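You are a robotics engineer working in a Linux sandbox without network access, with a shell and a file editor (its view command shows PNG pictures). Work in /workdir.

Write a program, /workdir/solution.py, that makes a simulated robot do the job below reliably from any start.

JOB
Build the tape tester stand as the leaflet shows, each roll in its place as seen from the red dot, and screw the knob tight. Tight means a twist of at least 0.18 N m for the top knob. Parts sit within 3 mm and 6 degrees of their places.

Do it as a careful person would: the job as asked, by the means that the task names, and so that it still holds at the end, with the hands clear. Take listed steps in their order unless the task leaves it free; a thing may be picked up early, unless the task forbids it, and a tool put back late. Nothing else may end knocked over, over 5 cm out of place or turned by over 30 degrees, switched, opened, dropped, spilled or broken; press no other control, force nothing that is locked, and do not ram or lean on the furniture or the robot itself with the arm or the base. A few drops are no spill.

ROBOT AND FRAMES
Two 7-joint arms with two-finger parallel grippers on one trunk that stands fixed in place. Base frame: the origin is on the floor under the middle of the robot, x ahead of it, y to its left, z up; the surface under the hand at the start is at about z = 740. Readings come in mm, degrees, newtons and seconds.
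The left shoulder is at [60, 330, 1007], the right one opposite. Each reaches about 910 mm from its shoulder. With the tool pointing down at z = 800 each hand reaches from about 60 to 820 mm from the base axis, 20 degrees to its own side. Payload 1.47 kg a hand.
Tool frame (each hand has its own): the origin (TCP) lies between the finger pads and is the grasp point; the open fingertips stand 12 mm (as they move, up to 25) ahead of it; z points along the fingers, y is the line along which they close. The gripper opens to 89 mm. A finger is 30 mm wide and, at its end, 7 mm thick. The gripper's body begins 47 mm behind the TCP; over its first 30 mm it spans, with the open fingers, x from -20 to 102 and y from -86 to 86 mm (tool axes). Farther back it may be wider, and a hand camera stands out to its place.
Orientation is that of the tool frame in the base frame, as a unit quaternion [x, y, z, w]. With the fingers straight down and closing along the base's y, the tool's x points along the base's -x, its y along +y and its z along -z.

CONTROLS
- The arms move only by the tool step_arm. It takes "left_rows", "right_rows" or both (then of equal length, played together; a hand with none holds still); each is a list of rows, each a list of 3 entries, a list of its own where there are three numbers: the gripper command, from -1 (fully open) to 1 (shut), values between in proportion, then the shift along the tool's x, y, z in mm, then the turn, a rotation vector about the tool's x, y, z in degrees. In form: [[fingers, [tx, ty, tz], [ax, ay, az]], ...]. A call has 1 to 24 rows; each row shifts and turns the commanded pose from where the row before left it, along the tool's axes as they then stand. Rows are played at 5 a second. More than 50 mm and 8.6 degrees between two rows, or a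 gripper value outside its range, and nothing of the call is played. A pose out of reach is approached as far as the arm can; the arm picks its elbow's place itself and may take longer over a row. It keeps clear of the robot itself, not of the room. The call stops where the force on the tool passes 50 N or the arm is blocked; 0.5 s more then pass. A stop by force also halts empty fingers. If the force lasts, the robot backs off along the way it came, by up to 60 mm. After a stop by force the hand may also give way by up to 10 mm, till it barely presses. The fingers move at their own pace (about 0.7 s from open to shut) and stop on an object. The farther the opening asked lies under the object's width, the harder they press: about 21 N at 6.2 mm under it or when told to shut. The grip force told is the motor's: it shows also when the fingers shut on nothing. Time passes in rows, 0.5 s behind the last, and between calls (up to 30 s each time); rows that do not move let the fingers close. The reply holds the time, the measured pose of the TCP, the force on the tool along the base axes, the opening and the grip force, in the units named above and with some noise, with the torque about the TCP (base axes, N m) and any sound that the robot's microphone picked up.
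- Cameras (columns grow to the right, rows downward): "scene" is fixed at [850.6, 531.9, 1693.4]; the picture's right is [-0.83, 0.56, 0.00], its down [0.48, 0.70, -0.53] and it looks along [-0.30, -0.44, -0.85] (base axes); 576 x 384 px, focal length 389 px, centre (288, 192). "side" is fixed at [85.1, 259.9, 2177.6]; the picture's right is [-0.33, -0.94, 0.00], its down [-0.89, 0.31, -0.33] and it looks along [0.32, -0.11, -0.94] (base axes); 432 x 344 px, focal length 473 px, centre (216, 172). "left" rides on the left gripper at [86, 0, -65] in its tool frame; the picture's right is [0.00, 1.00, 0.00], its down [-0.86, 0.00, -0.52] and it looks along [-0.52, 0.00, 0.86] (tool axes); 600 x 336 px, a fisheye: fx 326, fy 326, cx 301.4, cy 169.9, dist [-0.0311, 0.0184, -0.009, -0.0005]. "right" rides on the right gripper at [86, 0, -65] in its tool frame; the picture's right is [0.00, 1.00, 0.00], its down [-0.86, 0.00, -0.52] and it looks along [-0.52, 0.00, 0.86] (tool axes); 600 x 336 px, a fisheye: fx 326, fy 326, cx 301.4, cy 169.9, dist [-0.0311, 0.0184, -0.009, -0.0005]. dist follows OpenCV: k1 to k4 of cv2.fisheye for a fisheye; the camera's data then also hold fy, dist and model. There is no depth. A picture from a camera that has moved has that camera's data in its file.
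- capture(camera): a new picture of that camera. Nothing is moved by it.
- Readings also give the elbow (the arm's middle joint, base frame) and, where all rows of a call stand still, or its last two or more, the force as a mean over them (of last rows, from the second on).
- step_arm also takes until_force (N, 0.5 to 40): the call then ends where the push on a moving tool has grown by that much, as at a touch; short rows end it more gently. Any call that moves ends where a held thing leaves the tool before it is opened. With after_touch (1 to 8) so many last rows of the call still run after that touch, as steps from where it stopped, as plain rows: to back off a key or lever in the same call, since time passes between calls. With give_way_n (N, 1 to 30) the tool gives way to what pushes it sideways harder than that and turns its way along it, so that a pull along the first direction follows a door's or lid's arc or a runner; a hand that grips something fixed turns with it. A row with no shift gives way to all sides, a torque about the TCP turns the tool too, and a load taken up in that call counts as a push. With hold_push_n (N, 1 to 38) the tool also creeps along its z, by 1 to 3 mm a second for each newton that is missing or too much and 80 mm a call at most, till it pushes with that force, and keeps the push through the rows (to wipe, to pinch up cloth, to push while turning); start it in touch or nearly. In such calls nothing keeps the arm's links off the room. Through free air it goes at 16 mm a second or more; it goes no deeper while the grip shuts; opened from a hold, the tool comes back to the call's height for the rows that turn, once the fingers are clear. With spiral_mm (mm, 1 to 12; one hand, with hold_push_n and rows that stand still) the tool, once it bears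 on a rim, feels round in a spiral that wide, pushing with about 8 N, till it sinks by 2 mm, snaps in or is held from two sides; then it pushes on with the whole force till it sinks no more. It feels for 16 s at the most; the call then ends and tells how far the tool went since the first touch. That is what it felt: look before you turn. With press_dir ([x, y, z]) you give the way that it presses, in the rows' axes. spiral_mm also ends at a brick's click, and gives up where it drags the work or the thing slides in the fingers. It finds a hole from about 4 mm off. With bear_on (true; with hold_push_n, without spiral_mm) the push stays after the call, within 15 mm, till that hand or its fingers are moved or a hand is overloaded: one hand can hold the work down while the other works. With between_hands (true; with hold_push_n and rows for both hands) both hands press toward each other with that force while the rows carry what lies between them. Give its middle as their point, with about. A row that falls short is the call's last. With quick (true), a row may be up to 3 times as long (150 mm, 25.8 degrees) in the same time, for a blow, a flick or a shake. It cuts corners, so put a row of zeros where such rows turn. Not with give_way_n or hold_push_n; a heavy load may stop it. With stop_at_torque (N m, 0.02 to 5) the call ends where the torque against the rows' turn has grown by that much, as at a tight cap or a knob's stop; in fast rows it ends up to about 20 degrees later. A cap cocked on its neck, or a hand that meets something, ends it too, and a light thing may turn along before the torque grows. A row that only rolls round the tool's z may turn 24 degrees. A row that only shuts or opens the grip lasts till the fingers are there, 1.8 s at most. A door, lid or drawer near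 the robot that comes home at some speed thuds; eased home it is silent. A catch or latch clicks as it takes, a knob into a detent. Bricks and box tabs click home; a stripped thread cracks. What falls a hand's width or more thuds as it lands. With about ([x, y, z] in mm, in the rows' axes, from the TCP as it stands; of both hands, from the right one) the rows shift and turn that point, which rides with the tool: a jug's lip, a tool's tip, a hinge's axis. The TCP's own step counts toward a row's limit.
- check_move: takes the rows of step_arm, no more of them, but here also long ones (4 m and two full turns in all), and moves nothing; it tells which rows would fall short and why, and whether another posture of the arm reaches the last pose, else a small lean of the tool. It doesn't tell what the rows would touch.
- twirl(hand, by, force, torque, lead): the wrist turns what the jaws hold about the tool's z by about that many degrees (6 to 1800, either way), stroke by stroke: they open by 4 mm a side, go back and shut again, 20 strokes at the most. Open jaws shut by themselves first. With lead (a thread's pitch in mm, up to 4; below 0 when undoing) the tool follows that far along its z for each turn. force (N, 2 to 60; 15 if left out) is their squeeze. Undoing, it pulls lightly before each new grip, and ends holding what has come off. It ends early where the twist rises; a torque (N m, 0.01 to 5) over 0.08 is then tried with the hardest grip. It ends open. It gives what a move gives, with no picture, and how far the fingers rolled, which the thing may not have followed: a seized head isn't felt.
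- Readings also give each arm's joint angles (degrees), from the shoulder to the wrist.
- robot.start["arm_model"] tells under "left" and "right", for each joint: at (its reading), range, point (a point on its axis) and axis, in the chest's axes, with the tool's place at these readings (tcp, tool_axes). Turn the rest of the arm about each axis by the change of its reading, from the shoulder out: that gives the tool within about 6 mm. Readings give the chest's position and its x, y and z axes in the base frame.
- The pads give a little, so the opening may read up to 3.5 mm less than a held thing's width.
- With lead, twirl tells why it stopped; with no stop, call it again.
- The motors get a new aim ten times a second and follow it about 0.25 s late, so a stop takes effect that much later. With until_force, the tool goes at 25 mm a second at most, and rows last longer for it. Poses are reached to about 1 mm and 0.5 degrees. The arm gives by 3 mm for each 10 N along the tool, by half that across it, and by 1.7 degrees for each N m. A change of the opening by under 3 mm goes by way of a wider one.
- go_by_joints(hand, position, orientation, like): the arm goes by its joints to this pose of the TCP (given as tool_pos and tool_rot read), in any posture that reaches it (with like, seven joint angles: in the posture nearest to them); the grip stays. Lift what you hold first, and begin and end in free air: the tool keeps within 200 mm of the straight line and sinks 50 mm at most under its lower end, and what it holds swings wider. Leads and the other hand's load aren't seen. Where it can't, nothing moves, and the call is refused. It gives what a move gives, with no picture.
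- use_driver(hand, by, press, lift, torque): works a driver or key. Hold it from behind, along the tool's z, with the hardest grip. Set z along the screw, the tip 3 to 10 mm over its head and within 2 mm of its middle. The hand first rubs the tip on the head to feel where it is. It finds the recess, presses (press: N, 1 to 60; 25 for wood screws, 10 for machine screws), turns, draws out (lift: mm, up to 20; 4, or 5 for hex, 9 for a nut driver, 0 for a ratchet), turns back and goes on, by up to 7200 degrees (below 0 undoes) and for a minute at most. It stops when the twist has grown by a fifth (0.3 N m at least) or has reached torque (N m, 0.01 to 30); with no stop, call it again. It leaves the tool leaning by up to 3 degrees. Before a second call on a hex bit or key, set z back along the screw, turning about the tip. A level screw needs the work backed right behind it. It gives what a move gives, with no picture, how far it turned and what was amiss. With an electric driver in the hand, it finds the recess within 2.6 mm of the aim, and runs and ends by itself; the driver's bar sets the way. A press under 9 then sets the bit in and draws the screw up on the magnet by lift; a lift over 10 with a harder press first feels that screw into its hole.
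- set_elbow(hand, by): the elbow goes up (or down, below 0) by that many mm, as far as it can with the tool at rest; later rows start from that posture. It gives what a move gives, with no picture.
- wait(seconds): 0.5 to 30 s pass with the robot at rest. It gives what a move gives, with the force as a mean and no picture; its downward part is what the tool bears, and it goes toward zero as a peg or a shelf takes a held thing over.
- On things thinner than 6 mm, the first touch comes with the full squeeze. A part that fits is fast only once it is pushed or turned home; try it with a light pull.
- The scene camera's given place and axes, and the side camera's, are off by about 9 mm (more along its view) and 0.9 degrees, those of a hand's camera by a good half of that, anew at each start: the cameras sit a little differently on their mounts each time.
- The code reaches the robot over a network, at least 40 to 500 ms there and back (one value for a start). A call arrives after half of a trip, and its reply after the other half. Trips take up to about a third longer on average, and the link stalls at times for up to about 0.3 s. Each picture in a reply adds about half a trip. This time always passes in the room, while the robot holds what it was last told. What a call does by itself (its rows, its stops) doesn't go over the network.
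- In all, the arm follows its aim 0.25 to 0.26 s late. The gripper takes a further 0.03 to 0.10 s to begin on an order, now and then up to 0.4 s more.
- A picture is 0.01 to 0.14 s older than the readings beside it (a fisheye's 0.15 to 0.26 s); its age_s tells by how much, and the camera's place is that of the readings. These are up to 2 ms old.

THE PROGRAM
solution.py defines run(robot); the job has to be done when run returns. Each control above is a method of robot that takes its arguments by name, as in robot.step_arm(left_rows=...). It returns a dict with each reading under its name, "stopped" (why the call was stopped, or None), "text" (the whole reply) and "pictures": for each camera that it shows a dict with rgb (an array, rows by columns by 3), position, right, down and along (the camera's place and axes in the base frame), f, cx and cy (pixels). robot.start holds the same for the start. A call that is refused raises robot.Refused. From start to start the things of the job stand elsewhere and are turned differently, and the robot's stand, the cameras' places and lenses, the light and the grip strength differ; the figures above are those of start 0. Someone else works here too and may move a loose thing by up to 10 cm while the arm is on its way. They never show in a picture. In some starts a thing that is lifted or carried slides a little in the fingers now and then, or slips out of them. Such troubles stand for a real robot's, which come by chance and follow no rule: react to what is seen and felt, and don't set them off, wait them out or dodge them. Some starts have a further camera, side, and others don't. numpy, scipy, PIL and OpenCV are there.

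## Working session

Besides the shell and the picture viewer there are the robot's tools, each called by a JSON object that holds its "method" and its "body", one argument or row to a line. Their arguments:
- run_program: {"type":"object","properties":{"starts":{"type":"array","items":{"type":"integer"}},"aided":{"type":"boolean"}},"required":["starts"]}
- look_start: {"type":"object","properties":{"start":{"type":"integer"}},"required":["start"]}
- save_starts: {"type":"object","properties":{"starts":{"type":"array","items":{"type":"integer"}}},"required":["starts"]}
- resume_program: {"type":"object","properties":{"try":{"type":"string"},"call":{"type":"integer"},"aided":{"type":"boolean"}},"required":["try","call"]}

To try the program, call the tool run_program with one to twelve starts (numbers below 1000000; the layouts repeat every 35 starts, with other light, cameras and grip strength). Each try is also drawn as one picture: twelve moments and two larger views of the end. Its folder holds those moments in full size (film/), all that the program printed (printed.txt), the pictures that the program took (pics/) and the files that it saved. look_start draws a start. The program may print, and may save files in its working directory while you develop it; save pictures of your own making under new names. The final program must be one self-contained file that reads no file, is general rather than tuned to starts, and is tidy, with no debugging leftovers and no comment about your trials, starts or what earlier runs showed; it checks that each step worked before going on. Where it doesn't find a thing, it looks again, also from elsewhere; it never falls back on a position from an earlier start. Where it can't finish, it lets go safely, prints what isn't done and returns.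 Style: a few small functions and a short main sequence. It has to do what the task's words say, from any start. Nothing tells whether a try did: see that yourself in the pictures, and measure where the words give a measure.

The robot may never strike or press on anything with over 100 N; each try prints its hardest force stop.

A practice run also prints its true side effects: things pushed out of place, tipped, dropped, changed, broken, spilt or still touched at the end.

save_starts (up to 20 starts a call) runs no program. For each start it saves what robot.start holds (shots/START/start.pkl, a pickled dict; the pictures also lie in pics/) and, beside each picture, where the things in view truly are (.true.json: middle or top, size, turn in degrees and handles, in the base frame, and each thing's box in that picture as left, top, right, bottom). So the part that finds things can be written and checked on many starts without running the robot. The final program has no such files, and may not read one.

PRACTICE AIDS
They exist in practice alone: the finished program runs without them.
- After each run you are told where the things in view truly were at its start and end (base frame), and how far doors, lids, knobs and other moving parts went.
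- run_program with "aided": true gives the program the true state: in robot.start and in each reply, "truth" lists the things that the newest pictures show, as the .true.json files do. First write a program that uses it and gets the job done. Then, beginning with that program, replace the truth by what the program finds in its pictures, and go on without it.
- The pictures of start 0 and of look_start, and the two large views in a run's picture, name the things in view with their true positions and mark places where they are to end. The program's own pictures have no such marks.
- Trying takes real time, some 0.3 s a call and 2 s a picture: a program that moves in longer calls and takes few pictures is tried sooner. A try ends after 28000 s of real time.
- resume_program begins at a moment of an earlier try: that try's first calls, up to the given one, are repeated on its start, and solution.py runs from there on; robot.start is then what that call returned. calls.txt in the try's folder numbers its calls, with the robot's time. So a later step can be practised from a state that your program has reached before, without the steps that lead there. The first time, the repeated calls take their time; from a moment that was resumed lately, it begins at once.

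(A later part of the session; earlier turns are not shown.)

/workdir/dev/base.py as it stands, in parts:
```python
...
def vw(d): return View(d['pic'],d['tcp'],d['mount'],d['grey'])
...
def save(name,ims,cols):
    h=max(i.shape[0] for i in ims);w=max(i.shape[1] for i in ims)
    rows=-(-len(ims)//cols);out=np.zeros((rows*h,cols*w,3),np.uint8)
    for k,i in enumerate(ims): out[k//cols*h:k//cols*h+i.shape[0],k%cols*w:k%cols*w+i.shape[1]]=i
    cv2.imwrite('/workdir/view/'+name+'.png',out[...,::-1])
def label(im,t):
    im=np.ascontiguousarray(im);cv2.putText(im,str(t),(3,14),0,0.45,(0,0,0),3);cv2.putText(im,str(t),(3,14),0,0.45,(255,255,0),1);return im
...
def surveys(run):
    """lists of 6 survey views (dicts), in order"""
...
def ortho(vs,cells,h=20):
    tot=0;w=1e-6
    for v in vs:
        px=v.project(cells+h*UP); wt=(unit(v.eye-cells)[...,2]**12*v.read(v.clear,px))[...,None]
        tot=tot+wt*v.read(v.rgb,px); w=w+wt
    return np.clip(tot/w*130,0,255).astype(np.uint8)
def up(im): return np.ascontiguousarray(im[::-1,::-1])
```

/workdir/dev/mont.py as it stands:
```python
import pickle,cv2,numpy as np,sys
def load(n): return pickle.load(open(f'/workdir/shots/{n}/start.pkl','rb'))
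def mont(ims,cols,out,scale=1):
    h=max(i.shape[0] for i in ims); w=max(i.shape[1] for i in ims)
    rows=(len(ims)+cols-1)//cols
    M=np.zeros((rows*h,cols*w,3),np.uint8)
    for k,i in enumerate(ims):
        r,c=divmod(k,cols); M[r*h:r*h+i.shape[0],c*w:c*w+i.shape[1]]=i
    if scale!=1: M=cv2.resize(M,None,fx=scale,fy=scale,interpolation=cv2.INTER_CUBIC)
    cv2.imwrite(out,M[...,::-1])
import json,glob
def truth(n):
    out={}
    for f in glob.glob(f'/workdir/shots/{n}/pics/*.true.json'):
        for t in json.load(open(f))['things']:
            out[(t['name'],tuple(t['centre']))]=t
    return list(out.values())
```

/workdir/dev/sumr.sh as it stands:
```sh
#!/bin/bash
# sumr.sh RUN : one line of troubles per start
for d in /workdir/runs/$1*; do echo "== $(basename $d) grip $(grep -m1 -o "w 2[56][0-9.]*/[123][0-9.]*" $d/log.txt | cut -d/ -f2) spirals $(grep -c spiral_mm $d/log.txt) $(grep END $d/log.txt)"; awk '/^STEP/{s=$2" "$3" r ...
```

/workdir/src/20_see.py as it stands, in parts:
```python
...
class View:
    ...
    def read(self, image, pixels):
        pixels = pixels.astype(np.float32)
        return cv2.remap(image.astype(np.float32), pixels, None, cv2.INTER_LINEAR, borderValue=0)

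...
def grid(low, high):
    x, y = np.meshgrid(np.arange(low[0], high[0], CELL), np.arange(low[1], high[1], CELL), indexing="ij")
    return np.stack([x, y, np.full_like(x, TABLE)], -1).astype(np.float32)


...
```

{"method": "run_program", "body": {
  "starts": [18,19,20,21,22,23,24,25,26,27,28,29]
}}

```text
start 18: the program ran to its end; ended at 837 s after 530 calls; force stops 0; side effects: none; picture: runs/021_start18/film.png
truly, at the start (base frame, mm): tester stand foot middle [504.0, -31.0, 817.0], turned -95.0 degrees; wooden peg middle [388.0, 41.0, 759.0], turned -93.0 degrees; red tester roll middle [459.0, -186.0, 750.0], turned 16.0 degrees; wooden peg middle [581.0, 109.0, 759.0], turned -75.0 degrees; yellow tester roll middle [766.0, -338.0, 754.0], turned -70.0 degrees; wooden peg middle [597.0, 231.0, 763.0], turned -156.0 degrees; green tester roll middle [534.0, -175.0, 750.0], turned 107.0 degrees; wooden peg middle [672.0, 349.0, 759.0], turned -152.0 degrees; blue tester roll middle [552.0, -450.0, 750.0], turned 130.0 degrees; round shelf middle [741.0, 59.0, 765.0], turned -92.0 degrees; wooden peg middle [846.0, 289.0, 759.0], turned -116.0 degrees; pink tester roll middle [775.0, -212.0, 754.0], turned 45.0 degrees; wooden peg middle [459.0, 296.0, 759.0], turned 4.0 degrees; orange tester roll middle [737.0, -473.0, 750.0], turned 71.0 degrees; wooden peg middle [905.0, 140.0, 759.0], turned -114.0 degrees; teal tester roll middle [400.0, -323.0, 750.0], turned -60.0 degrees
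truly, at the end (base frame, mm): tester stand foot middle [505.0, -31.0, 817.0], turned -95.0 degrees; wooden peg middle [472.0, 8.0, 773.0], turned -94.0 degrees; red tester roll middle [474.0, 9.0, 774.0], turned 46.0 degrees; wooden peg middle [543.0, 2.0, 773.0], turned 165.0 degrees; yellow tester roll middle [467.0, -62.0, 774.0], turned 39.0 degrees; wooden peg middle [538.0, -69.0, 773.0], turned -76.0 degrees; green tester roll middle [538.0, -68.0, 774.0], turned -133.0 degrees; wooden peg middle [539.0, -3.0, 858.0], turned -62.0 degrees; blue tester roll middle [543.0, 0.0, 774.0], turned 90.0 degrees; round shelf middle [505.0, -31.0, 859.0], turned -95.0 degrees; wooden peg middle [466.0, -64.0, 773.0], turned -116.0 degrees; pink tester roll middle [775.0, -212.0, 754.0], turned 45.0 degrees; wooden peg middle [471.0, -58.0, 858.0], turned -26.0 degrees; orange tester roll middle [737.0, -473.0, 750.0], turned 71.0 degrees; wooden peg middle [905.0, 140.0, 759.0], turned -114.0 degrees; teal tester roll middle [400.0, -323.0, 750.0], turned -60.0 degrees
trouble: no hand can get at the peg
trouble: no hand can get at the peg
trouble: no hand can get at the peg
trouble: no hand can get at the peg
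trouble: no hand can get at the peg
trouble: no hand can get at the peg
trouble: no hand can get at the peg
Not done: peg, orange, teal, purple, pink, knob

start 19: the program ran to its end; ended at 1128 s after 689 calls; force stops 0; side effects: none; picture: runs/021_start19/film.png
truly, at the start (base frame, mm): tester stand foot middle [518.0, 21.0, 817.0], turned 81.0 degrees; wooden peg middle [665.0, 350.0, 759.0], turned -29.0 degrees; red tester roll middle [598.0, -327.0, 754.0], turned -120.0 degrees; wooden peg middle [508.0, 219.0, 759.0], turned -51.0 degrees; yellow tester roll middle [434.0, -317.0, 750.0], turned 106.0 degrees; wooden peg middle [781.0, -24.0, 759.0], turned -111.0 degrees; green tester roll middle [634.0, -193.0, 754.0], turned 60.0 degrees; wooden peg middle [774.0, 238.0, 763.0], turned 39.0 degrees; blue tester roll middle [738.0, -211.0, 754.0], turned -61.0 degrees; round shelf middle [705.0, 87.0, 765.0], turned -91.0 degrees; wooden peg middle [660.0, 424.0, 759.0], turned -137.0 degrees; pink tester roll middle [749.0, -290.0, 754.0], turned 98.0 degrees; wooden peg middle [684.0, 264.0, 763.0], turned -87.0 degrees; orange tester roll middle [676.0, -483.0, 750.0], turned 122.0 degrees; wooden peg middle [862.0, 178.0, 759.0], turned 69.0 degrees; teal tester roll middle [493.0, -157.0, 750.0], turned 22.0 degrees
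truly, at the end (base frame, mm): tester stand foot middle [518.0, 20.0, 817.0], turned 81.0 degrees; wooden peg middle [492.0, 56.0, 858.0], turned -27.0 degrees; red tester roll middle [548.0, -21.0, 774.0], turned -61.0 degrees; wooden peg middle [514.0, 287.0, 753.0], turned -139.0 degrees; yellow tester roll middle [557.0, 50.0, 774.0], turned -14.0 degrees; wooden peg middle [476.0, -10.0, 773.0], turned -60.0 degrees; green tester roll middle [488.0, 61.0, 774.0], turned -20.0 degrees; wooden peg middle [558.0, 50.0, 773.0], turned -61.0 degrees; blue tester roll middle [477.0, -10.0, 774.0], turned -61.0 degrees; round shelf middle [518.0, 20.0, 859.0], turned -99.0 degrees; wooden peg middle [548.0, -21.0, 773.0], turned -22.0 degrees; pink tester roll middle [749.0, -290.0, 754.0], turned 98.0 degrees; wooden peg middle [488.0, 61.0, 773.0], turned -137.0 degrees; orange tester roll middle [676.0, -483.0, 750.0], turned 122.0 degrees; wooden peg middle [483.0, -5.0, 858.0], turned 148.0 degrees; teal tester roll middle [493.0, -157.0, 750.0], turned 22.0 degrees
trouble: the peg has left the fingers
trouble: the peg has left the fingers
trouble: the peg is not where it was
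trouble: the peg is not where it was
trouble: no peg is in sight
trouble: no peg is in sight
trouble: the peg is not where it was
trouble: the peg is not where it was
trouble: no peg is in sight
trouble: the peg is not where it was
trouble: the peg is not where it was
Not done: peg, orange, teal, purple, pink, knob

start 20: the program ran to its end; ended at 881 s after 478 calls; force stops 0; side effects: none; picture: runs/021_start20/film.png
truly, at the start (base frame, mm): tester stand foot middle [554.0, -12.0, 817.0], turned -90.0 degrees; wooden peg middle [741.0, 263.0, 763.0], turned -52.0 degrees; red tester roll middle [485.0, -432.0, 750.0], turned -135.0 degrees; wooden peg middle [654.0, 462.0, 759.0], turned -127.0 degrees; yellow tester roll middle [386.0, -155.0, 750.0], turned 59.0 degrees; wooden peg middle [354.0, 125.0, 759.0], turned -122.0 degrees; green tester roll middle [634.0, -161.0, 754.0], turned 60.0 degrees; wooden peg middle [449.0, 369.0, 759.0], turned -51.0 degrees; blue tester roll middle [716.0, -308.0, 754.0], turned 133.0 degrees; round shelf middle [686.0, 138.0, 765.0], turned -88.0 degrees; wooden peg middle [570.0, 443.0, 759.0], turned -45.0 degrees; pink tester roll middle [473.0, -356.0, 750.0], turned -69.0 degrees; wooden peg middle [813.0, 205.0, 759.0], turned 14.0 degrees; orange tester roll middle [584.0, -234.0, 754.0], turned 6.0 degrees; wooden peg middle [500.0, 181.0, 759.0], turned 127.0 degrees; teal tester roll middle [560.0, -161.0, 754.0], turned -90.0 degrees
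truly, at the end (base frame, mm): tester stand foot middle [554.0, -12.0, 817.0], turned -90.0 degrees; wooden peg middle [741.0, 263.0, 763.0], turned -52.0 degrees; red tester roll middle [485.0, -432.0, 750.0], turned -135.0 degrees; wooden peg middle [519.0, -48.0, 773.0], turned -163.0 degrees; yellow tester roll middle [386.0, -155.0, 750.0], turned 59.0 degrees; wooden peg middle [354.0, 125.0, 759.0], turned -122.0 degrees; green tester roll middle [634.0, -161.0, 754.0], turned 60.0 degrees; wooden peg middle [399.0, 41.0, 759.0], turned -104.0 degrees; blue tester roll middle [716.0, -308.0, 754.0], turned 133.0 degrees; round shelf middle [686.0, 138.0, 765.0], turned -88.0 degrees; wooden peg middle [400.0, -60.0, 759.0], turned -101.0 degrees; pink tester roll middle [473.0, -356.0, 750.0], turned -69.0 degrees; wooden peg middle [585.0, -45.0, 775.0], turned -114.0 degrees; orange tester roll middle [584.0, -234.0, 754.0], turned 6.0 degrees; wooden peg middle [419.0, 200.0, 759.0], turned -165.0 degrees; teal tester roll middle [560.0, -161.0, 754.0], turned -90.0 degrees
trouble: the peg has left the fingers
trouble: the hand met something on its way
trouble: the hand met something on its way
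trouble: the hand met something on its way
trouble: the hand met something on its way
trouble: the hand met something on its way
trouble: the hand met something on its way
trouble: the hand met something on its way
Not done: peg, peg, peg, yellow, green, blue, red, shelf, peg, peg, peg, peg, orange, teal, purple, pink, knob

start 21: the program ran to its end; ended at 763 s after 397 calls; force stops 0; side effects: none; picture: runs/021_start21/film.png
truly, at the start (base frame, mm): tester stand foot middle [498.0, 10.0, 817.0], turned 102.0 degrees; wooden peg middle [660.0, 356.0, 759.0], turned 165.0 degrees; red tester roll middle [796.0, -352.0, 750.0], turned -157.0 degrees; wooden peg middle [504.0, 162.0, 759.0], turned -74.0 degrees; yellow tester roll middle [637.0, -242.0, 754.0], turned 95.0 degrees; wooden peg middle [593.0, 217.0, 763.0], turned -46.0 degrees; green tester roll middle [371.0, -195.0, 750.0], turned 87.0 degrees; wooden peg middle [666.0, 178.0, 763.0], turned -85.0 degrees; blue tester roll middle [689.0, -346.0, 754.0], turned -64.0 degrees; round shelf middle [681.0, 54.0, 765.0], turned -87.0 degrees; wooden peg middle [361.0, 83.0, 759.0], turned -159.0 degrees; pink tester roll middle [710.0, -466.0, 750.0], turned 159.0 degrees; wooden peg middle [404.0, 238.0, 759.0], turned -17.0 degrees; orange tester roll middle [457.0, -160.0, 750.0], turned 163.0 degrees; wooden peg middle [450.0, 401.0, 759.0], turned -131.0 degrees; teal tester roll middle [619.0, -135.0, 750.0], turned 15.0 degrees
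truly, at the end (base frame, mm): tester stand foot middle [498.0, 10.0, 817.0], turned 102.0 degrees; wooden peg middle [456.0, 37.0, 773.0], turned 135.0 degrees; red tester roll middle [796.0, -352.0, 750.0], turned -157.0 degrees; wooden peg middle [504.0, 162.0, 759.0], turned -74.0 degrees; yellow tester roll middle [637.0, -242.0, 754.0], turned 95.0 degrees; wooden peg middle [378.0, 123.0, 753.0], turned 104.0 degrees; green tester roll middle [371.0, -195.0, 750.0], turned 87.0 degrees; wooden peg middle [666.0, 178.0, 763.0], turned -85.0 degrees; blue tester roll middle [689.0, -346.0, 754.0], turned -64.0 degrees; round shelf middle [681.0, 54.0, 765.0], turned -87.0 degrees; wooden peg middle [328.0, 85.0, 753.0], turned -102.0 degrees; pink tester roll middle [710.0, -466.0, 750.0], turned 159.0 degrees; wooden peg middle [404.0, 238.0, 759.0], turned -17.0 degrees; orange tester roll middle [457.0, -160.0, 750.0], turned 163.0 degrees; wooden peg middle [470.0, -33.0, 773.0], turned -171.0 degrees; teal tester roll middle [619.0, -135.0, 750.0], turned 15.0 degrees
trouble: the peg is not where it was
trouble: the peg has left the fingers
trouble: the peg is not where it was
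trouble: the peg is not where it was
trouble: the peg is not where it was
trouble: the peg is not where it was
trouble: the peg is not where it was
trouble: the peg is not where it was
trouble: the peg is not where it was
Not done: peg, yellow, green, blue, red, shelf, peg, peg, peg, peg, orange, teal, purple, pink, knob

start 22: the program ran to its end; ended at 993 s after 588 calls; force stops 0; side effects: none; picture: runs/021_start22/film.png
truly, at the start (base frame, mm): tester stand foot middle [582.0, 3.0, 817.0], turned -84.0 degrees; wooden peg middle [674.0, 303.0, 763.0], turned -84.0 degrees; red tester roll middle [499.0, -318.0, 750.0], turned -118.0 degrees; wooden peg middle [925.0, 319.0, 759.0], turned -168.0 degrees; yellow tester roll middle [739.0, -321.0, 754.0], turned 100.0 degrees; wooden peg middle [765.0, 446.0, 759.0], turned -69.0 degrees; green tester roll middle [689.0, -231.0, 754.0], turned -114.0 degrees; wooden peg middle [528.0, 444.0, 759.0], turned 163.0 degrees; blue tester roll middle [809.0, -403.0, 750.0], turned -104.0 degrees; round shelf middle [749.0, 125.0, 765.0], turned -90.0 degrees; wooden peg middle [595.0, 124.0, 759.0], turned 9.0 degrees; pink tester roll middle [492.0, -139.0, 750.0], turned -37.0 degrees; wooden peg middle [566.0, 168.0, 759.0], turned -180.0 degrees; orange tester roll middle [764.0, 8.0, 750.0], turned -28.0 degrees; wooden peg middle [469.0, 365.0, 759.0], turned -126.0 degrees; teal tester roll middle [736.0, -74.0, 750.0], turned -151.0 degrees
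truly, at the end (base frame, mm): tester stand foot middle [582.0, 3.0, 817.0], turned -84.0 degrees; wooden peg middle [550.0, -36.0, 773.0], turned -45.0 degrees; red tester roll middle [544.0, 36.0, 774.0], turned -68.0 degrees; wooden peg middle [925.0, 319.0, 759.0], turned -168.0 degrees; yellow tester roll middle [550.0, -35.0, 774.0], turned -120.0 degrees; wooden peg middle [614.0, 42.0, 773.0], turned -158.0 degrees; green tester roll middle [622.0, -28.0, 774.0], turned 16.0 degrees; wooden peg middle [543.0, 35.0, 773.0], turned 22.0 degrees; blue tester roll middle [615.0, 42.0, 774.0], turned -94.0 degrees; round shelf middle [582.0, 3.0, 859.0], turned -82.0 degrees; wooden peg middle [608.0, 38.0, 858.0], turned 89.0 degrees; pink tester roll middle [492.0, -139.0, 750.0], turned -37.0 degrees; wooden peg middle [617.0, -23.0, 858.0], turned -169.0 degrees; orange tester roll middle [764.0, 8.0, 750.0], turned -28.0 degrees; wooden peg middle [622.0, -29.0, 773.0], turned -96.0 degrees; teal tester roll middle [736.0, -74.0, 750.0], turned -151.0 degrees
trouble: the peg is not where it was
trouble: no hand can get at the peg
trouble: no hand can get at the peg
trouble: no hand can get at the peg
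trouble: no hand can get at the peg
trouble: no hand can get at the peg
trouble: no hand can get at the peg
trouble: no hand can get at the peg
Not done: peg, orange, teal, purple, pink, knob

start 23: the program ran to its end; ended at 1077 s after 638 calls; force stops 0; side effects: none; picture: runs/021_start23/film.png
truly, at the start (base frame, mm): tester stand foot middle [530.0, -59.0, 817.0], turned -97.0 degrees; wooden peg middle [832.0, 226.0, 759.0], turned 24.0 degrees; red tester roll middle [412.0, -287.0, 750.0], turned -129.0 degrees; wooden peg middle [583.0, 381.0, 759.0], turned -169.0 degrees; yellow tester roll middle [723.0, -377.0, 754.0], turned 144.0 degrees; wooden peg middle [815.0, 343.0, 759.0], turned -48.0 degrees; green tester roll middle [685.0, -193.0, 754.0], turned 134.0 degrees; wooden peg middle [677.0, -67.0, 759.0], turned 64.0 degrees; blue tester roll middle [658.0, -277.0, 754.0], turned 176.0 degrees; round shelf middle [702.0, 77.0, 765.0], turned -90.0 degrees; wooden peg middle [426.0, 133.0, 759.0], turned 0.0 degrees; pink tester roll middle [667.0, -466.0, 750.0], turned 177.0 degrees; wooden peg middle [655.0, 368.0, 759.0], turned -144.0 degrees; orange tester roll middle [800.0, -320.0, 750.0], turned -44.0 degrees; wooden peg middle [694.0, 247.0, 763.0], turned 175.0 degrees; teal tester roll middle [471.0, -420.0, 750.0], turned -88.0 degrees
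truly, at the end (base frame, mm): tester stand foot middle [533.0, -55.0, 817.0], turned -103.0 degrees; wooden peg middle [511.0, -17.0, 858.0], turned -3.0 degrees; red tester roll middle [508.0, -12.0, 774.0], turned 154.0 degrees; wooden peg middle [571.0, -32.0, 858.0], turned 165.0 degrees; yellow tester roll middle [491.0, -82.0, 774.0], turned -173.0 degrees; wooden peg middle [496.0, -77.0, 858.0], turned -25.0 degrees; green tester roll middle [560.0, -98.0, 774.0], turned 128.0 degrees; wooden peg middle [577.0, -29.0, 773.0], turned -24.0 degrees; blue tester roll middle [577.0, -30.0, 774.0], turned 19.0 degrees; round shelf middle [534.0, -55.0, 859.0], turned -104.0 degrees; wooden peg middle [507.0, -12.0, 773.0], turned -108.0 degrees; pink tester roll middle [512.0, -18.0, 859.0], turned 170.0 degrees; wooden peg middle [556.0, -92.0, 858.0], turned -151.0 degrees; orange tester roll middle [497.0, -76.0, 859.0], turned 0.0 degrees; wooden peg middle [490.0, -82.0, 773.0], turned -150.0 degrees; teal tester roll middle [557.0, -91.0, 859.0], turned -165.0 degrees
The stand is built and the knob is tight.

start 24: the program ran to its end; ended at 1103 s after 650 calls; force stops 0; side effects: none; picture: runs/021_start24/film.png
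truly, at the start (base frame, mm): tester stand foot middle [533.0, 109.0, 817.0], turned 174.0 degrees; wooden peg middle [646.0, 392.0, 763.0], turned -167.0 degrees; red tester roll middle [501.0, -36.0, 750.0], turned -7.0 degrees; wooden peg middle [624.0, 242.0, 759.0], turned -3.0 degrees; yellow tester roll middle [428.0, -256.0, 750.0], turned 98.0 degrees; wooden peg middle [567.0, 237.0, 759.0], turned -14.0 degrees; green tester roll middle [589.0, -406.0, 750.0], turned 16.0 degrees; wooden peg middle [593.0, 308.0, 763.0], turned -174.0 degrees; blue tester roll middle [528.0, -280.0, 750.0], turned -24.0 degrees; round shelf middle [757.0, 184.0, 765.0], turned -89.0 degrees; wooden peg middle [860.0, 331.0, 759.0], turned 78.0 degrees; pink tester roll middle [623.0, -209.0, 754.0], turned -24.0 degrees; wooden peg middle [489.0, 368.0, 759.0], turned 9.0 degrees; orange tester roll middle [723.0, -9.0, 750.0], turned 133.0 degrees; wooden peg middle [673.0, 493.0, 759.0], turned 125.0 degrees; teal tester roll middle [734.0, -170.0, 754.0], turned 114.0 degrees
truly, at the end (base frame, mm): tester stand foot middle [534.0, 109.0, 817.0], turned 174.0 degrees; wooden peg middle [507.0, 143.0, 858.0], turned 63.0 degrees; red tester roll middle [573.0, 141.0, 774.0], turned -107.0 degrees; wooden peg middle [561.0, 74.0, 858.0], turned -86.0 degrees; yellow tester roll middle [503.0, 149.0, 774.0], turned 18.0 degrees; wooden peg middle [568.0, 136.0, 858.0], turned 85.0 degrees; green tester roll middle [495.0, 79.0, 774.0], turned 156.0 degrees; wooden peg middle [500.0, 82.0, 858.0], turned -105.0 degrees; blue tester roll middle [566.0, 70.0, 774.0], turned 6.0 degrees; round shelf middle [534.0, 109.0, 859.0], turned -97.0 degrees; wooden peg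 middle [573.0, 141.0, 773.0], turned 39.0 degrees; pink tester roll middle [569.0, 136.0, 859.0], turned 56.0 degrees; wooden peg middle [566.0, 69.0, 773.0], turned 139.0 degrees; orange tester roll middle [508.0, 142.0, 859.0], turned 103.0 degrees; wooden peg middle [495.0, 78.0, 773.0], turned 116.0 degrees; teal tester roll middle [500.0, 82.0, 859.0], turned -167.0 degrees
The stand is built and the knob is tight.

start 25: the program ran to its end; ended at 1264 s after 717 calls; force stops 0; side effects: none; picture: runs/021_start25/film.png
truly, at the start (base frame, mm): tester stand foot middle [548.0, 106.0, 817.0], turned -89.0 degrees; wooden peg middle [816.0, 503.0, 759.0], turned 112.0 degrees; red tester roll middle [492.0, -202.0, 750.0], turned 63.0 degrees; wooden peg middle [480.0, 280.0, 759.0], turned 165.0 degrees; yellow tester roll middle [721.0, -90.0, 754.0], turned 94.0 degrees; wooden peg middle [703.0, 428.0, 763.0], turned 163.0 degrees; green tester roll middle [822.0, -192.0, 750.0], turned -33.0 degrees; wooden peg middle [856.0, 412.0, 759.0], turned -47.0 degrees; blue tester roll middle [394.0, -245.0, 750.0], turned -66.0 degrees; round shelf middle [699.0, 225.0, 765.0], turned -90.0 degrees; wooden peg middle [440.0, 488.0, 759.0], turned -170.0 degrees; pink tester roll middle [411.0, 5.0, 750.0], turned -132.0 degrees; wooden peg middle [535.0, 287.0, 759.0], turned 148.0 degrees; orange tester roll middle [681.0, 107.0, 750.0], turned -132.0 degrees; wooden peg middle [447.0, 379.0, 759.0], turned 57.0 degrees; teal tester roll middle [560.0, -61.0, 754.0], turned -90.0 degrees
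truly, at the end (base frame, mm): tester stand foot middle [549.0, 106.0, 817.0], turned -91.0 degrees; wooden peg middle [518.0, 137.0, 858.0], turned 32.0 degrees; red tester roll middle [513.0, 144.0, 774.0], turned -178.0 degrees; wooden peg middle [581.0, 75.0, 858.0], turned 105.0 degrees; yellow tester roll middle [514.0, 71.0, 774.0], turned 104.0 degrees; wooden peg middle [513.0, 71.0, 773.0], turned 110.0 degrees; green tester roll middle [584.0, 71.0, 774.0], turned 56.0 degrees; wooden peg middle [584.0, 70.0, 773.0], turned 41.0 degrees; blue tester roll middle [587.0, 142.0, 774.0], turned -27.0 degrees; round shelf middle [549.0, 106.0, 859.0], turned -180.0 degrees; wooden peg middle [514.0, 143.0, 773.0], turned 140.0 degrees; pink tester roll middle [519.0, 136.0, 859.0], turned -82.0 degrees; wooden peg middle [580.0, 138.0, 858.0], turned 140.0 degrees; orange tester roll middle [520.0, 76.0, 859.0], turned 7.0 degrees; wooden peg middle [519.0, 75.0, 858.0], turned 58.0 degrees; teal tester roll middle [582.0, 75.0, 859.0], turned -171.0 degrees
trouble: the peg is not where it was
The stand is built and the knob is tight.

start 26: the program ran to its end; ended at 1171 s after 675 calls; force stops 0; side effects: none; picture: runs/021_start26/film.png
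truly, at the start (base frame, mm): tester stand foot middle [421.0, -23.0, 817.0], turned -45.0 degrees; wooden peg middle [391.0, 125.0, 759.0], turned 62.0 degrees; red tester roll middle [519.0, -462.0, 750.0], turned 50.0 degrees; wooden peg middle [581.0, -125.0, 759.0], turned -169.0 degrees; yellow tester roll middle [391.0, -340.0, 750.0], turned -90.0 degrees; wooden peg middle [458.0, 166.0, 759.0], turned 33.0 degrees; green tester roll middle [367.0, -248.0, 750.0], turned 157.0 degrees; wooden peg middle [590.0, 382.0, 759.0], turned -174.0 degrees; blue tester roll middle [708.0, -285.0, 754.0], turned -100.0 degrees; round shelf middle [696.0, 82.0, 765.0], turned -89.0 degrees; wooden peg middle [796.0, 259.0, 759.0], turned 27.0 degrees; pink tester roll middle [564.0, -286.0, 754.0], turned 141.0 degrees; wooden peg middle [566.0, 90.0, 759.0], turned 46.0 degrees; orange tester roll middle [694.0, -470.0, 750.0], turned -65.0 degrees; wooden peg middle [578.0, 279.0, 763.0], turned -163.0 degrees; teal tester roll middle [698.0, -86.0, 750.0], turned 161.0 degrees
truly, at the end (base frame, mm): tester stand foot middle [422.0, -23.0, 817.0], turned -44.0 degrees; wooden peg middle [378.0, -24.0, 858.0], turned 71.0 degrees; red tester roll middle [372.0, -23.0, 774.0], turned 110.0 degrees; wooden peg middle [472.0, -22.0, 773.0], turned 120.0 degrees; yellow tester roll middle [423.0, -72.0, 774.0], turned 61.0 degrees; wooden peg middle [422.0, 20.0, 858.0], turned 23.0 degrees; green tester roll middle [473.0, -23.0, 774.0], turned 121.0 degrees; wooden peg middle [421.0, 28.0, 773.0], turned 45.0 degrees; blue tester roll middle [421.0, 29.0, 774.0], turned -115.0 degrees; round shelf middle [422.0, -23.0, 859.0], turned -44.0 degrees; wooden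 peg middle [423.0, -73.0, 773.0], turned 86.0 degrees; pink tester roll middle [378.0, -24.0, 859.0], turned -159.0 degrees; wooden peg middle [371.0, -23.0, 773.0], turned 119.0 degrees; orange tester roll middle [422.0, -66.0, 859.0], turned -15.0 degrees; wooden peg middle [422.0, -67.0, 858.0], turned -154.0 degrees; teal tester roll middle [466.0, -23.0, 859.0], turned 111.0 degrees
trouble: the green is not where it was
The stand is built and the knob is tight.

start 27: the program ran to its end; ended at 1177 s after 653 calls; force stops 0; side effects: none; picture: runs/021_start27/film.png
truly, at the start (base frame, mm): tester stand foot middle [594.0, -104.0, 817.0], turned -95.0 degrees; wooden peg middle [718.0, 324.0, 759.0], turned -34.0 degrees; red tester roll middle [566.0, -497.0, 750.0], turned -43.0 degrees; wooden peg middle [686.0, 233.0, 763.0], turned 31.0 degrees; yellow tester roll middle [684.0, -335.0, 754.0], turned 110.0 degrees; wooden peg middle [865.0, 198.0, 759.0], turned 25.0 degrees; green tester roll middle [773.0, -424.0, 754.0], turned 40.0 degrees; wooden peg middle [442.0, 10.0, 759.0], turned -119.0 degrees; blue tester roll middle [685.0, -249.0, 754.0], turned 50.0 degrees; round shelf middle [749.0, 25.0, 765.0], turned -90.0 degrees; wooden peg middle [475.0, 330.0, 759.0], turned -80.0 degrees; pink tester roll middle [517.0, -244.0, 750.0], turned -31.0 degrees; wooden peg middle [524.0, 32.0, 759.0], turned -58.0 degrees; orange tester roll middle [641.0, -537.0, 750.0], turned -14.0 degrees; wooden peg middle [596.0, 52.0, 759.0], turned 55.0 degrees; teal tester roll middle [526.0, -358.0, 750.0], turned -143.0 degrees
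truly, at the end (base frame, mm): tester stand foot middle [595.0, -102.0, 817.0], turned -95.0 degrees; wooden peg middle [623.0, -136.0, 858.0], turned -45.0 degrees; red tester roll middle [562.0, -63.0, 774.0], turned -84.0 degrees; wooden peg middle [628.0, -74.0, 858.0], turned -8.0 degrees; yellow tester roll middle [556.0, -134.0, 774.0], turned -130.0 degrees; wooden peg middle [556.0, -134.0, 773.0], turned 33.0 degrees; green tester roll middle [628.0, -140.0, 774.0], turned 179.0 degrees; wooden peg middle [561.0, -131.0, 858.0], turned -162.0 degrees; blue tester roll middle [633.0, -70.0, 774.0], turned 39.0 degrees; round shelf middle [595.0, -102.0, 859.0], turned -95.0 degrees; wooden peg middle [627.0, -141.0, 773.0], turned -62.0 degrees; pink tester roll middle [567.0, -70.0, 859.0], turned -43.0 degrees; wooden peg middle [563.0, -63.0, 773.0], turned -100.0 degrees; orange tester roll middle [562.0, -129.0, 859.0], turned 15.0 degrees; wooden peg middle [634.0, -70.0, 773.0], turned -105.0 degrees; teal tester roll middle [624.0, -137.0, 859.0], turned 136.0 degrees
The stand is built and the knob is tight.

start 28: the program ran to its end; ended at 834 s after 454 calls; force stops 0; side effects: none; picture: runs/021_start28/film.png
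truly, at the start (base frame, mm): tester stand foot middle [502.0, -19.0, 817.0], turned -6.0 degrees; wooden peg middle [546.0, 140.0, 759.0], turned 56.0 degrees; red tester roll middle [602.0, -456.0, 750.0], turned -144.0 degrees; wooden peg middle [426.0, 291.0, 759.0], turned 38.0 degrees; yellow tester roll middle [718.0, -27.0, 750.0], turned 102.0 degrees; wooden peg middle [595.0, 108.0, 759.0], turned -82.0 degrees; green tester roll middle [631.0, -193.0, 754.0], turned -140.0 degrees; wooden peg middle [409.0, 184.0, 759.0], turned 172.0 degrees; blue tester roll middle [716.0, -345.0, 754.0], turned 150.0 degrees; round shelf middle [699.0, 85.0, 765.0], turned -92.0 degrees; wooden peg middle [725.0, 344.0, 759.0], turned 165.0 degrees; pink tester roll middle [597.0, -316.0, 754.0], turned -167.0 degrees; wooden peg middle [722.0, 285.0, 763.0], turned -57.0 degrees; orange tester roll middle [851.0, -300.0, 750.0], turned -144.0 degrees; wooden peg middle [466.0, 164.0, 759.0], turned 104.0 degrees; teal tester roll middle [343.0, -99.0, 750.0], turned 64.0 degrees
truly, at the end (base frame, mm): tester stand foot middle [499.0, -19.0, 817.0], turned -7.0 degrees; wooden peg middle [459.0, -50.0, 773.0], turned 136.0 degrees; red tester roll middle [460.0, -49.0, 774.0], turned -95.0 degrees; wooden peg middle [539.0, 12.0, 773.0], turned -2.0 degrees; yellow tester roll middle [531.0, -57.0, 774.0], turned -169.0 degrees; wooden peg middle [468.0, 22.0, 773.0], turned -73.0 degrees; green tester roll middle [540.0, 11.0, 774.0], turned -148.0 degrees; wooden peg middle [409.0, 184.0, 759.0], turned 172.0 degrees; blue tester roll middle [469.0, 21.0, 774.0], turned 139.0 degrees; round shelf middle [499.0, -18.0, 859.0], turned -97.0 degrees; wooden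 peg middle [725.0, 344.0, 759.0], turned 165.0 degrees; pink tester roll middle [597.0, -316.0, 754.0], turned -167.0 degrees; wooden peg middle [722.0, 285.0, 763.0], turned -57.0 degrees; orange tester roll middle [851.0, -300.0, 750.0], turned -144.0 degrees; wooden peg middle [466.0, 164.0, 759.0], turned 104.0 degrees; teal tester roll middle [343.0, -99.0, 750.0], turned 64.0 degrees
trouble: the arm fell short
trouble: the stand is not in sight
trouble: the stand is not in sight
trouble: the stand is not in sight
trouble: the stand is not in sight
trouble: the stand is not in sight
trouble: the stand is not in sight
Not done: shelf, peg, peg, peg, peg, orange, teal, purple, pink, knob

start 29: the program ran to its end; ended at 1071 s after 640 calls; force stops 0; side effects: none; picture: runs/021_start29/film.png
truly, at the start (base frame, mm): tester stand foot middle [422.0, 19.0, 817.0], turned 120.0 degrees; wooden peg middle [510.0, 399.0, 759.0], turned 9.0 degrees; red tester roll middle [446.0, -219.0, 750.0], turned 158.0 degrees; wooden peg middle [704.0, 421.0, 759.0], turned -101.0 degrees; yellow tester roll middle [444.0, -146.0, 750.0], turned 172.0 degrees; wooden peg middle [336.0, 281.0, 759.0], turned 27.0 degrees; green tester roll middle [738.0, 9.0, 750.0], turned 6.0 degrees; wooden peg middle [544.0, 201.0, 759.0], turned 15.0 degrees; blue tester roll middle [566.0, -398.0, 750.0], turned 54.0 degrees; round shelf middle [614.0, 96.0, 765.0], turned -92.0 degrees; wooden peg middle [851.0, 300.0, 759.0], turned -135.0 degrees; pink tester roll middle [554.0, -179.0, 754.0], turned 20.0 degrees; wooden peg middle [490.0, 171.0, 759.0], turned 143.0 degrees; orange tester roll middle [708.0, -161.0, 754.0], turned -150.0 degrees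; wooden peg middle [608.0, 432.0, 759.0], turned -136.0 degrees; teal tester roll middle [610.0, -48.0, 750.0], turned -109.0 degrees
truly, at the end (base frame, mm): tester stand foot middle [422.0, 19.0, 817.0], turned 120.0 degrees; wooden peg middle [401.0, 251.0, 753.0], turned -16.0 degrees; red tester roll middle [470.0, 7.0, 774.0], turned -142.0 degrees; wooden peg middle [259.0, 259.0, 759.0], turned -131.0 degrees; yellow tester roll middle [437.0, 68.0, 774.0], turned 171.0 degrees; wooden peg middle [409.0, -30.0, 773.0], turned 6.0 degrees; green tester roll middle [374.0, 33.0, 774.0], turned 56.0 degrees; wooden peg middle [471.0, 6.0, 773.0], turned -35.0 degrees; blue tester roll middle [409.0, -29.0, 774.0], turned -156.0 degrees; round shelf middle [422.0, 19.0, 859.0], turned -60.0 degrees; wooden peg middle [434.0, 62.0, 858.0], turned -164.0 degrees; pink tester roll middle [554.0, -179.0, 754.0], turned 20.0 degrees; wooden peg middle [373.0, 32.0, 773.0], turned 133.0 degrees; orange tester roll middle [708.0, -161.0, 754.0], turned -150.0 degrees; wooden peg middle [435.0, 68.0, 773.0], turned 93.0 degrees; teal tester roll middle [610.0, -48.0, 750.0], turned -109.0 degrees
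trouble: the peg has left the fingers
trouble: the peg has left the fingers
trouble: the peg is not where it was
trouble: no peg is in sight
trouble: the peg is not where it was
trouble: no peg is in sight
trouble: the peg is not where it was
trouble: the peg is not where it was
trouble: no peg is in sight
trouble: the peg is not where it was
Not done: peg, peg, orange, teal, purple, pink, knob
```

```bash
cd /workdir
dev/sumr.sh 021 | cut -c1-420 | head -40
```

```text
== 021_start18 grip 27.9 spirals 1 END real 1017 cpu 90
  450[peg 3 r0] no hand can get at the peg;  472[peg 3 r1] no hand can get at the peg;  494[peg 3 r2] no hand can get at the peg;  516[peg 3 r3] no hand can get at the peg;  538[peg 3 r4] no hand can get at the peg;  560[peg 3 r5] no hand can get at the peg;  582[peg 3 r6] no hand can get at the peg;  583[peg 3 r6] it did not work out;
== 021_start19 grip 27.3 spirals 1 END real 1310 cpu 126
  307[red 3 r0] SLID 3.07821868169661 Hold(kind='roll', offset=a;  368[peg 0 r0] the peg has left the fingers;  369[peg 0 r0] heard: thud'];  435[peg 1 r0] the peg has left the fingers;  456[peg 1 r1] MOVED stand 3.2374201559227824;  465[peg 1 r1] the peg is not where it was;  493[peg 1 r2] the peg is not where it was;  579[peg 3 r0] no peg is in sight;  600[peg 3 r1] MOVED stand 3.0318230348211346;  602[peg 3 r1] no
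== 021_start20 grip 26.2 spirals 0 END real 1060 cpu 100
  97[peg 0 r0] the peg has left the fingers;  98[peg 0 r0] heard: thud'];  180[peg 1 r0] the hand met something on its way;  231[peg 1 r1] the hand met something on its way;  284[peg 1 r2] the hand met something on its way;  333[peg 1 r3] the hand met something on its way;  384[peg 1 r4] the hand met something on its way;  436[peg 1 r5] the hand met something on its way;  485[peg 1 r6] the hand met something on its w
== 021_start21 grip 27.8 spirals 0 END real 858 cpu 113
  59[peg 0 r0] the peg is not where it was;  100[peg 0 r1] heard: thud'];  101[peg 0 r1] the peg has left the fingers;  226[peg 3 r0] the peg is not where it was;  255[peg 3 r1] the peg is not where it was;  284[peg 3 r2] the peg is not where it was;  313[peg 3 r3] the peg is not where it was;  342[peg 3 r4] the peg is not where it was;  371[peg 3 r5] the peg is not where it was;  400[peg 3 r6] the peg is not where i
== 021_start22 grip 27.6 spirals 1 END real 1161 cpu 102
  156[peg 2 r0] the peg is not where it was;  511[peg 3 r0] no hand can get at the peg;  532[peg 3 r1] no hand can get at the peg;  554[peg 3 r2] no hand can get at the peg;  576[peg 3 r3] no hand can get at the peg;  598[peg 3 r4] no hand can get at the peg;  620[peg 3 r5] no hand can get at the peg;  642[peg 3 r6] no hand can get at the peg;  643[peg 3 r6] it did not work out;
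== 021_start23 grip 27.6 spirals 1 END real 1338 cpu 61

== 021_start24 grip 22.0 spirals 1 END real 1412 cpu 65

== 021_start25 grip 27.8 spirals 2 END real 1531 cpu 76
  105[peg 1 r0] the peg is not where it was;  410[shelf 0 r0] SLID 6.4900515413651725 Hold(kind='shelf', offse;  425[shelf 0 r0] SLID 3.0757792144297684 Hold(kind='shelf', offse;
== 021_start26 grip 27.1 spirals 0 END real 1463 cpu 76
  230[green 1 r0] the green is not where it was;  270[green 1 r1] SLID 2.0922418310528386 Hold(kind='roll', offset;
== 021_start27 grip 27.8 spirals 0 END real 1473 cpu 63

== 021_start28 grip 28.2 spirals 3 END real 962 cpu 55
  359[shelf 0 r0] the arm fell short;  389[shelf 0 r1] the stand is not in sight;  420[shelf 0 r2] the stand is not in sight;  451[shelf 0 r3] the stand is not in sight;  482[shelf 0 r4] the stand is not in sight;  513[shelf 0 r5] the stand is not in sight;  544[shelf 0 r6] the stand is not in sight;  545[shelf 0 r6] it did not work out;
== 021_start29 grip 21.8 spirals 0 END real 1248 cpu 117
  73[peg 0 r0] the peg has left the fingers;  74[peg 0 r0] heard: thud'];  174[peg 2 r0] the peg has left the fingers;  175[peg 2 r0] heard: thud'];  203[peg 2 r1] the peg is not where it was;  524[peg 2 r0] no peg is in sight;  553[peg 2 r1] the peg is not where it was;  574[peg 2 r2] no peg is in sight;  604[peg 2 r3] the peg is not where it was;  633[peg 2 r4] the peg is not where it was;  654[peg 2 r5] no peg is 
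```

```bash
cd /workdir; for r in 19 20 21 29; do echo == $r; for n in $(grep -n "left the fingers" runs/021_start$r/log.txt | cut -d: -f1); do head -$n runs/021_start$r/log.txt | grep "^STEP" | tail -1; head -$((n+1)) runs/021_start$r/log.txt | grep "^#" | tail -9 | awk '{k=$0; sub(/ e \[[^]]*\]/,"",k); sub(/F \[[^]]*\]/,"",k); sub(/\{[^}]*\}/,"u",k); print substr(k,1,120)}' | awk '/w 2[56].*\/[12][0-9]/{f=1} f'; done; done
```

```text
== 19
STEP peg 0 round 0 call 301
#313 542.5 r step  at [490.7 332.4 785.1  60.   24.9] w 25.5/28.2   
#314 544.1 r step  at [492.4 332.6 830.7  59.8  24.9] w 25.5/28.3   
#315 547.0 r step  at [474.  307.1 987.   59.8  24.9] w 0.0/22.6  stopped in row 8 (right hand): the held thing left the
STEP peg 1 round 0 call 366
#377 645.4 l step  at [505.1 216.6 786.   39.9  25. ] w 26.2/27.7   
#378 647.0 l step  at [505.6 215.3 830.9  39.9  25. ] w 26.2/28.0   
#379 649.6 l step  at [506.1 217.2 975.1  39.9  25. ] w 0.2/21.7  stopped in row 8 (left hand): the held thing left the 
== 20
STEP peg 0 round 0 call 70
#80 137.2 l step  at [810.9 204.4 784.3 -10.2  24.9] w 26.1/26.2   
#81 138.9 l step  at [810.  204.5 830.2 -10.1  24.8] w 26.1/25.6   
#82 141.4 l step  at [780.6 208.5 985.2 -10.2  24.8] w 26.1/25.7   
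#83 143.4 l go_b  at [497.5 -12.4 985.3  -0.   25. ] w 26.1/25.5   
#84 144.5 l wait  at [497.8 -12.6 984.8   0.   25. ] w 26.1/26.0   
#86 146.0 l go_b  at [515.5 -47.7 985.5  -0.   25. ] w 26.1/26.1   
#87 151.5 l step u at [515.  -47.7 870.3  -0.   24.8] w 0.0/19.6  stopped in row 16 (left hand): the held thing left the
== 21
STEP peg 0 round 1 call 54
#89 168.3 l step  at [681.8 243.3 789.4  29.9  25. ] w 25.4/27.8   
#90 170.1 l step  at [681.1 241.8 834.3  29.9  25. ] w 25.4/28.1   
#91 173.0 l step  at [681.7 242.7 985.3  29.9  25. ] w 25.4/28.5   
#92 175.2 l go_b  at [585.1 153.7 984.8 -23.7  25.1] w 25.4/27.8   
#93 177.4 l go_b  at [488.8  64.8 984.9 -79.9  25. ] w 25.4/27.9   
#94 178.7 l wait  at [489.   64.9 985.1 -79.7  25. ] w 25.4/27.6   
#96 180.6 l go_b  at [524.1  55.7 985.1 -79.7  25.1] w 22.9/1.8   ['heard: thud']
#97 181.7 l step u at [523.7  55.8 983.9 -79.7  25. ] w 0.0/19.8  stopped in row 2 (left hand): the held thing left the 
== 29
STEP peg 0 round 0 call 48
#59 99.2 l step  at [699.8 425.  786.6 -30.1  35. ] w 26.1/21.8   
#60 100.8 l step  at [699.8 425.  831.6 -30.1  34.9] w 26.1/21.8   
#61 103.3 l step  at [698.7 426.1 987.8 -30.1  34.9] w 26.1/21.8   
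#62 105.4 l go_b  at [553.  269.8 985.6 -50.   34.9] w 26.1/21.9   
#63 106.6 l go_b  at [405.4 114.7 985.4 -80.   35. ] w 26.1/21.7   
#64 107.7 l wait  at [405.6 115.  985.3 -80.1  35.1] w 26.1/21.9   
#66 109.2 l go_b  at [435.5  74.5 985.2 -80.2  35.1] w 26.1/22.3   
#67 114.0 l step u at [436.1  74.3 886.9 -80.1  35.1] w 0.0/17.4  stopped in row 14 (left hand): the held thing left the
STEP peg 2 round 0 call 145
#157 271.1 l step  at [507.1 401.5 786.2 -50.   24.8] w 25.6/21.5   
#158 272.8 l step  at [507.3 403.  830.3 -50.   24.8] w 25.6/21.9   
#159 275.9 l step  at [509.4 403.6 984.9 -50.   24.8] w 25.6/21.5   
#160 279.2 l go_b  at [441.4 196.8 984.7 -10.1  24.9] w 0.0/18.0  stopped (left hand): the held thing left the tool; the
```

```bash
cd /workdir; python - <<'P'
exec(open('dev/base.py').read())
ims=[]
for n,k in ((19,3),(20,1),(21,2),(29,3)):
    S=surveys(f'/workdir/runs/021_start{n}')
    vs=[vw(d) for d in S[k]]
    ims.append(label(up(ortho(vs,grid([200,-300],[760,560]))),n))
save('a',ims,2)
P
```

```text
(no output)
```

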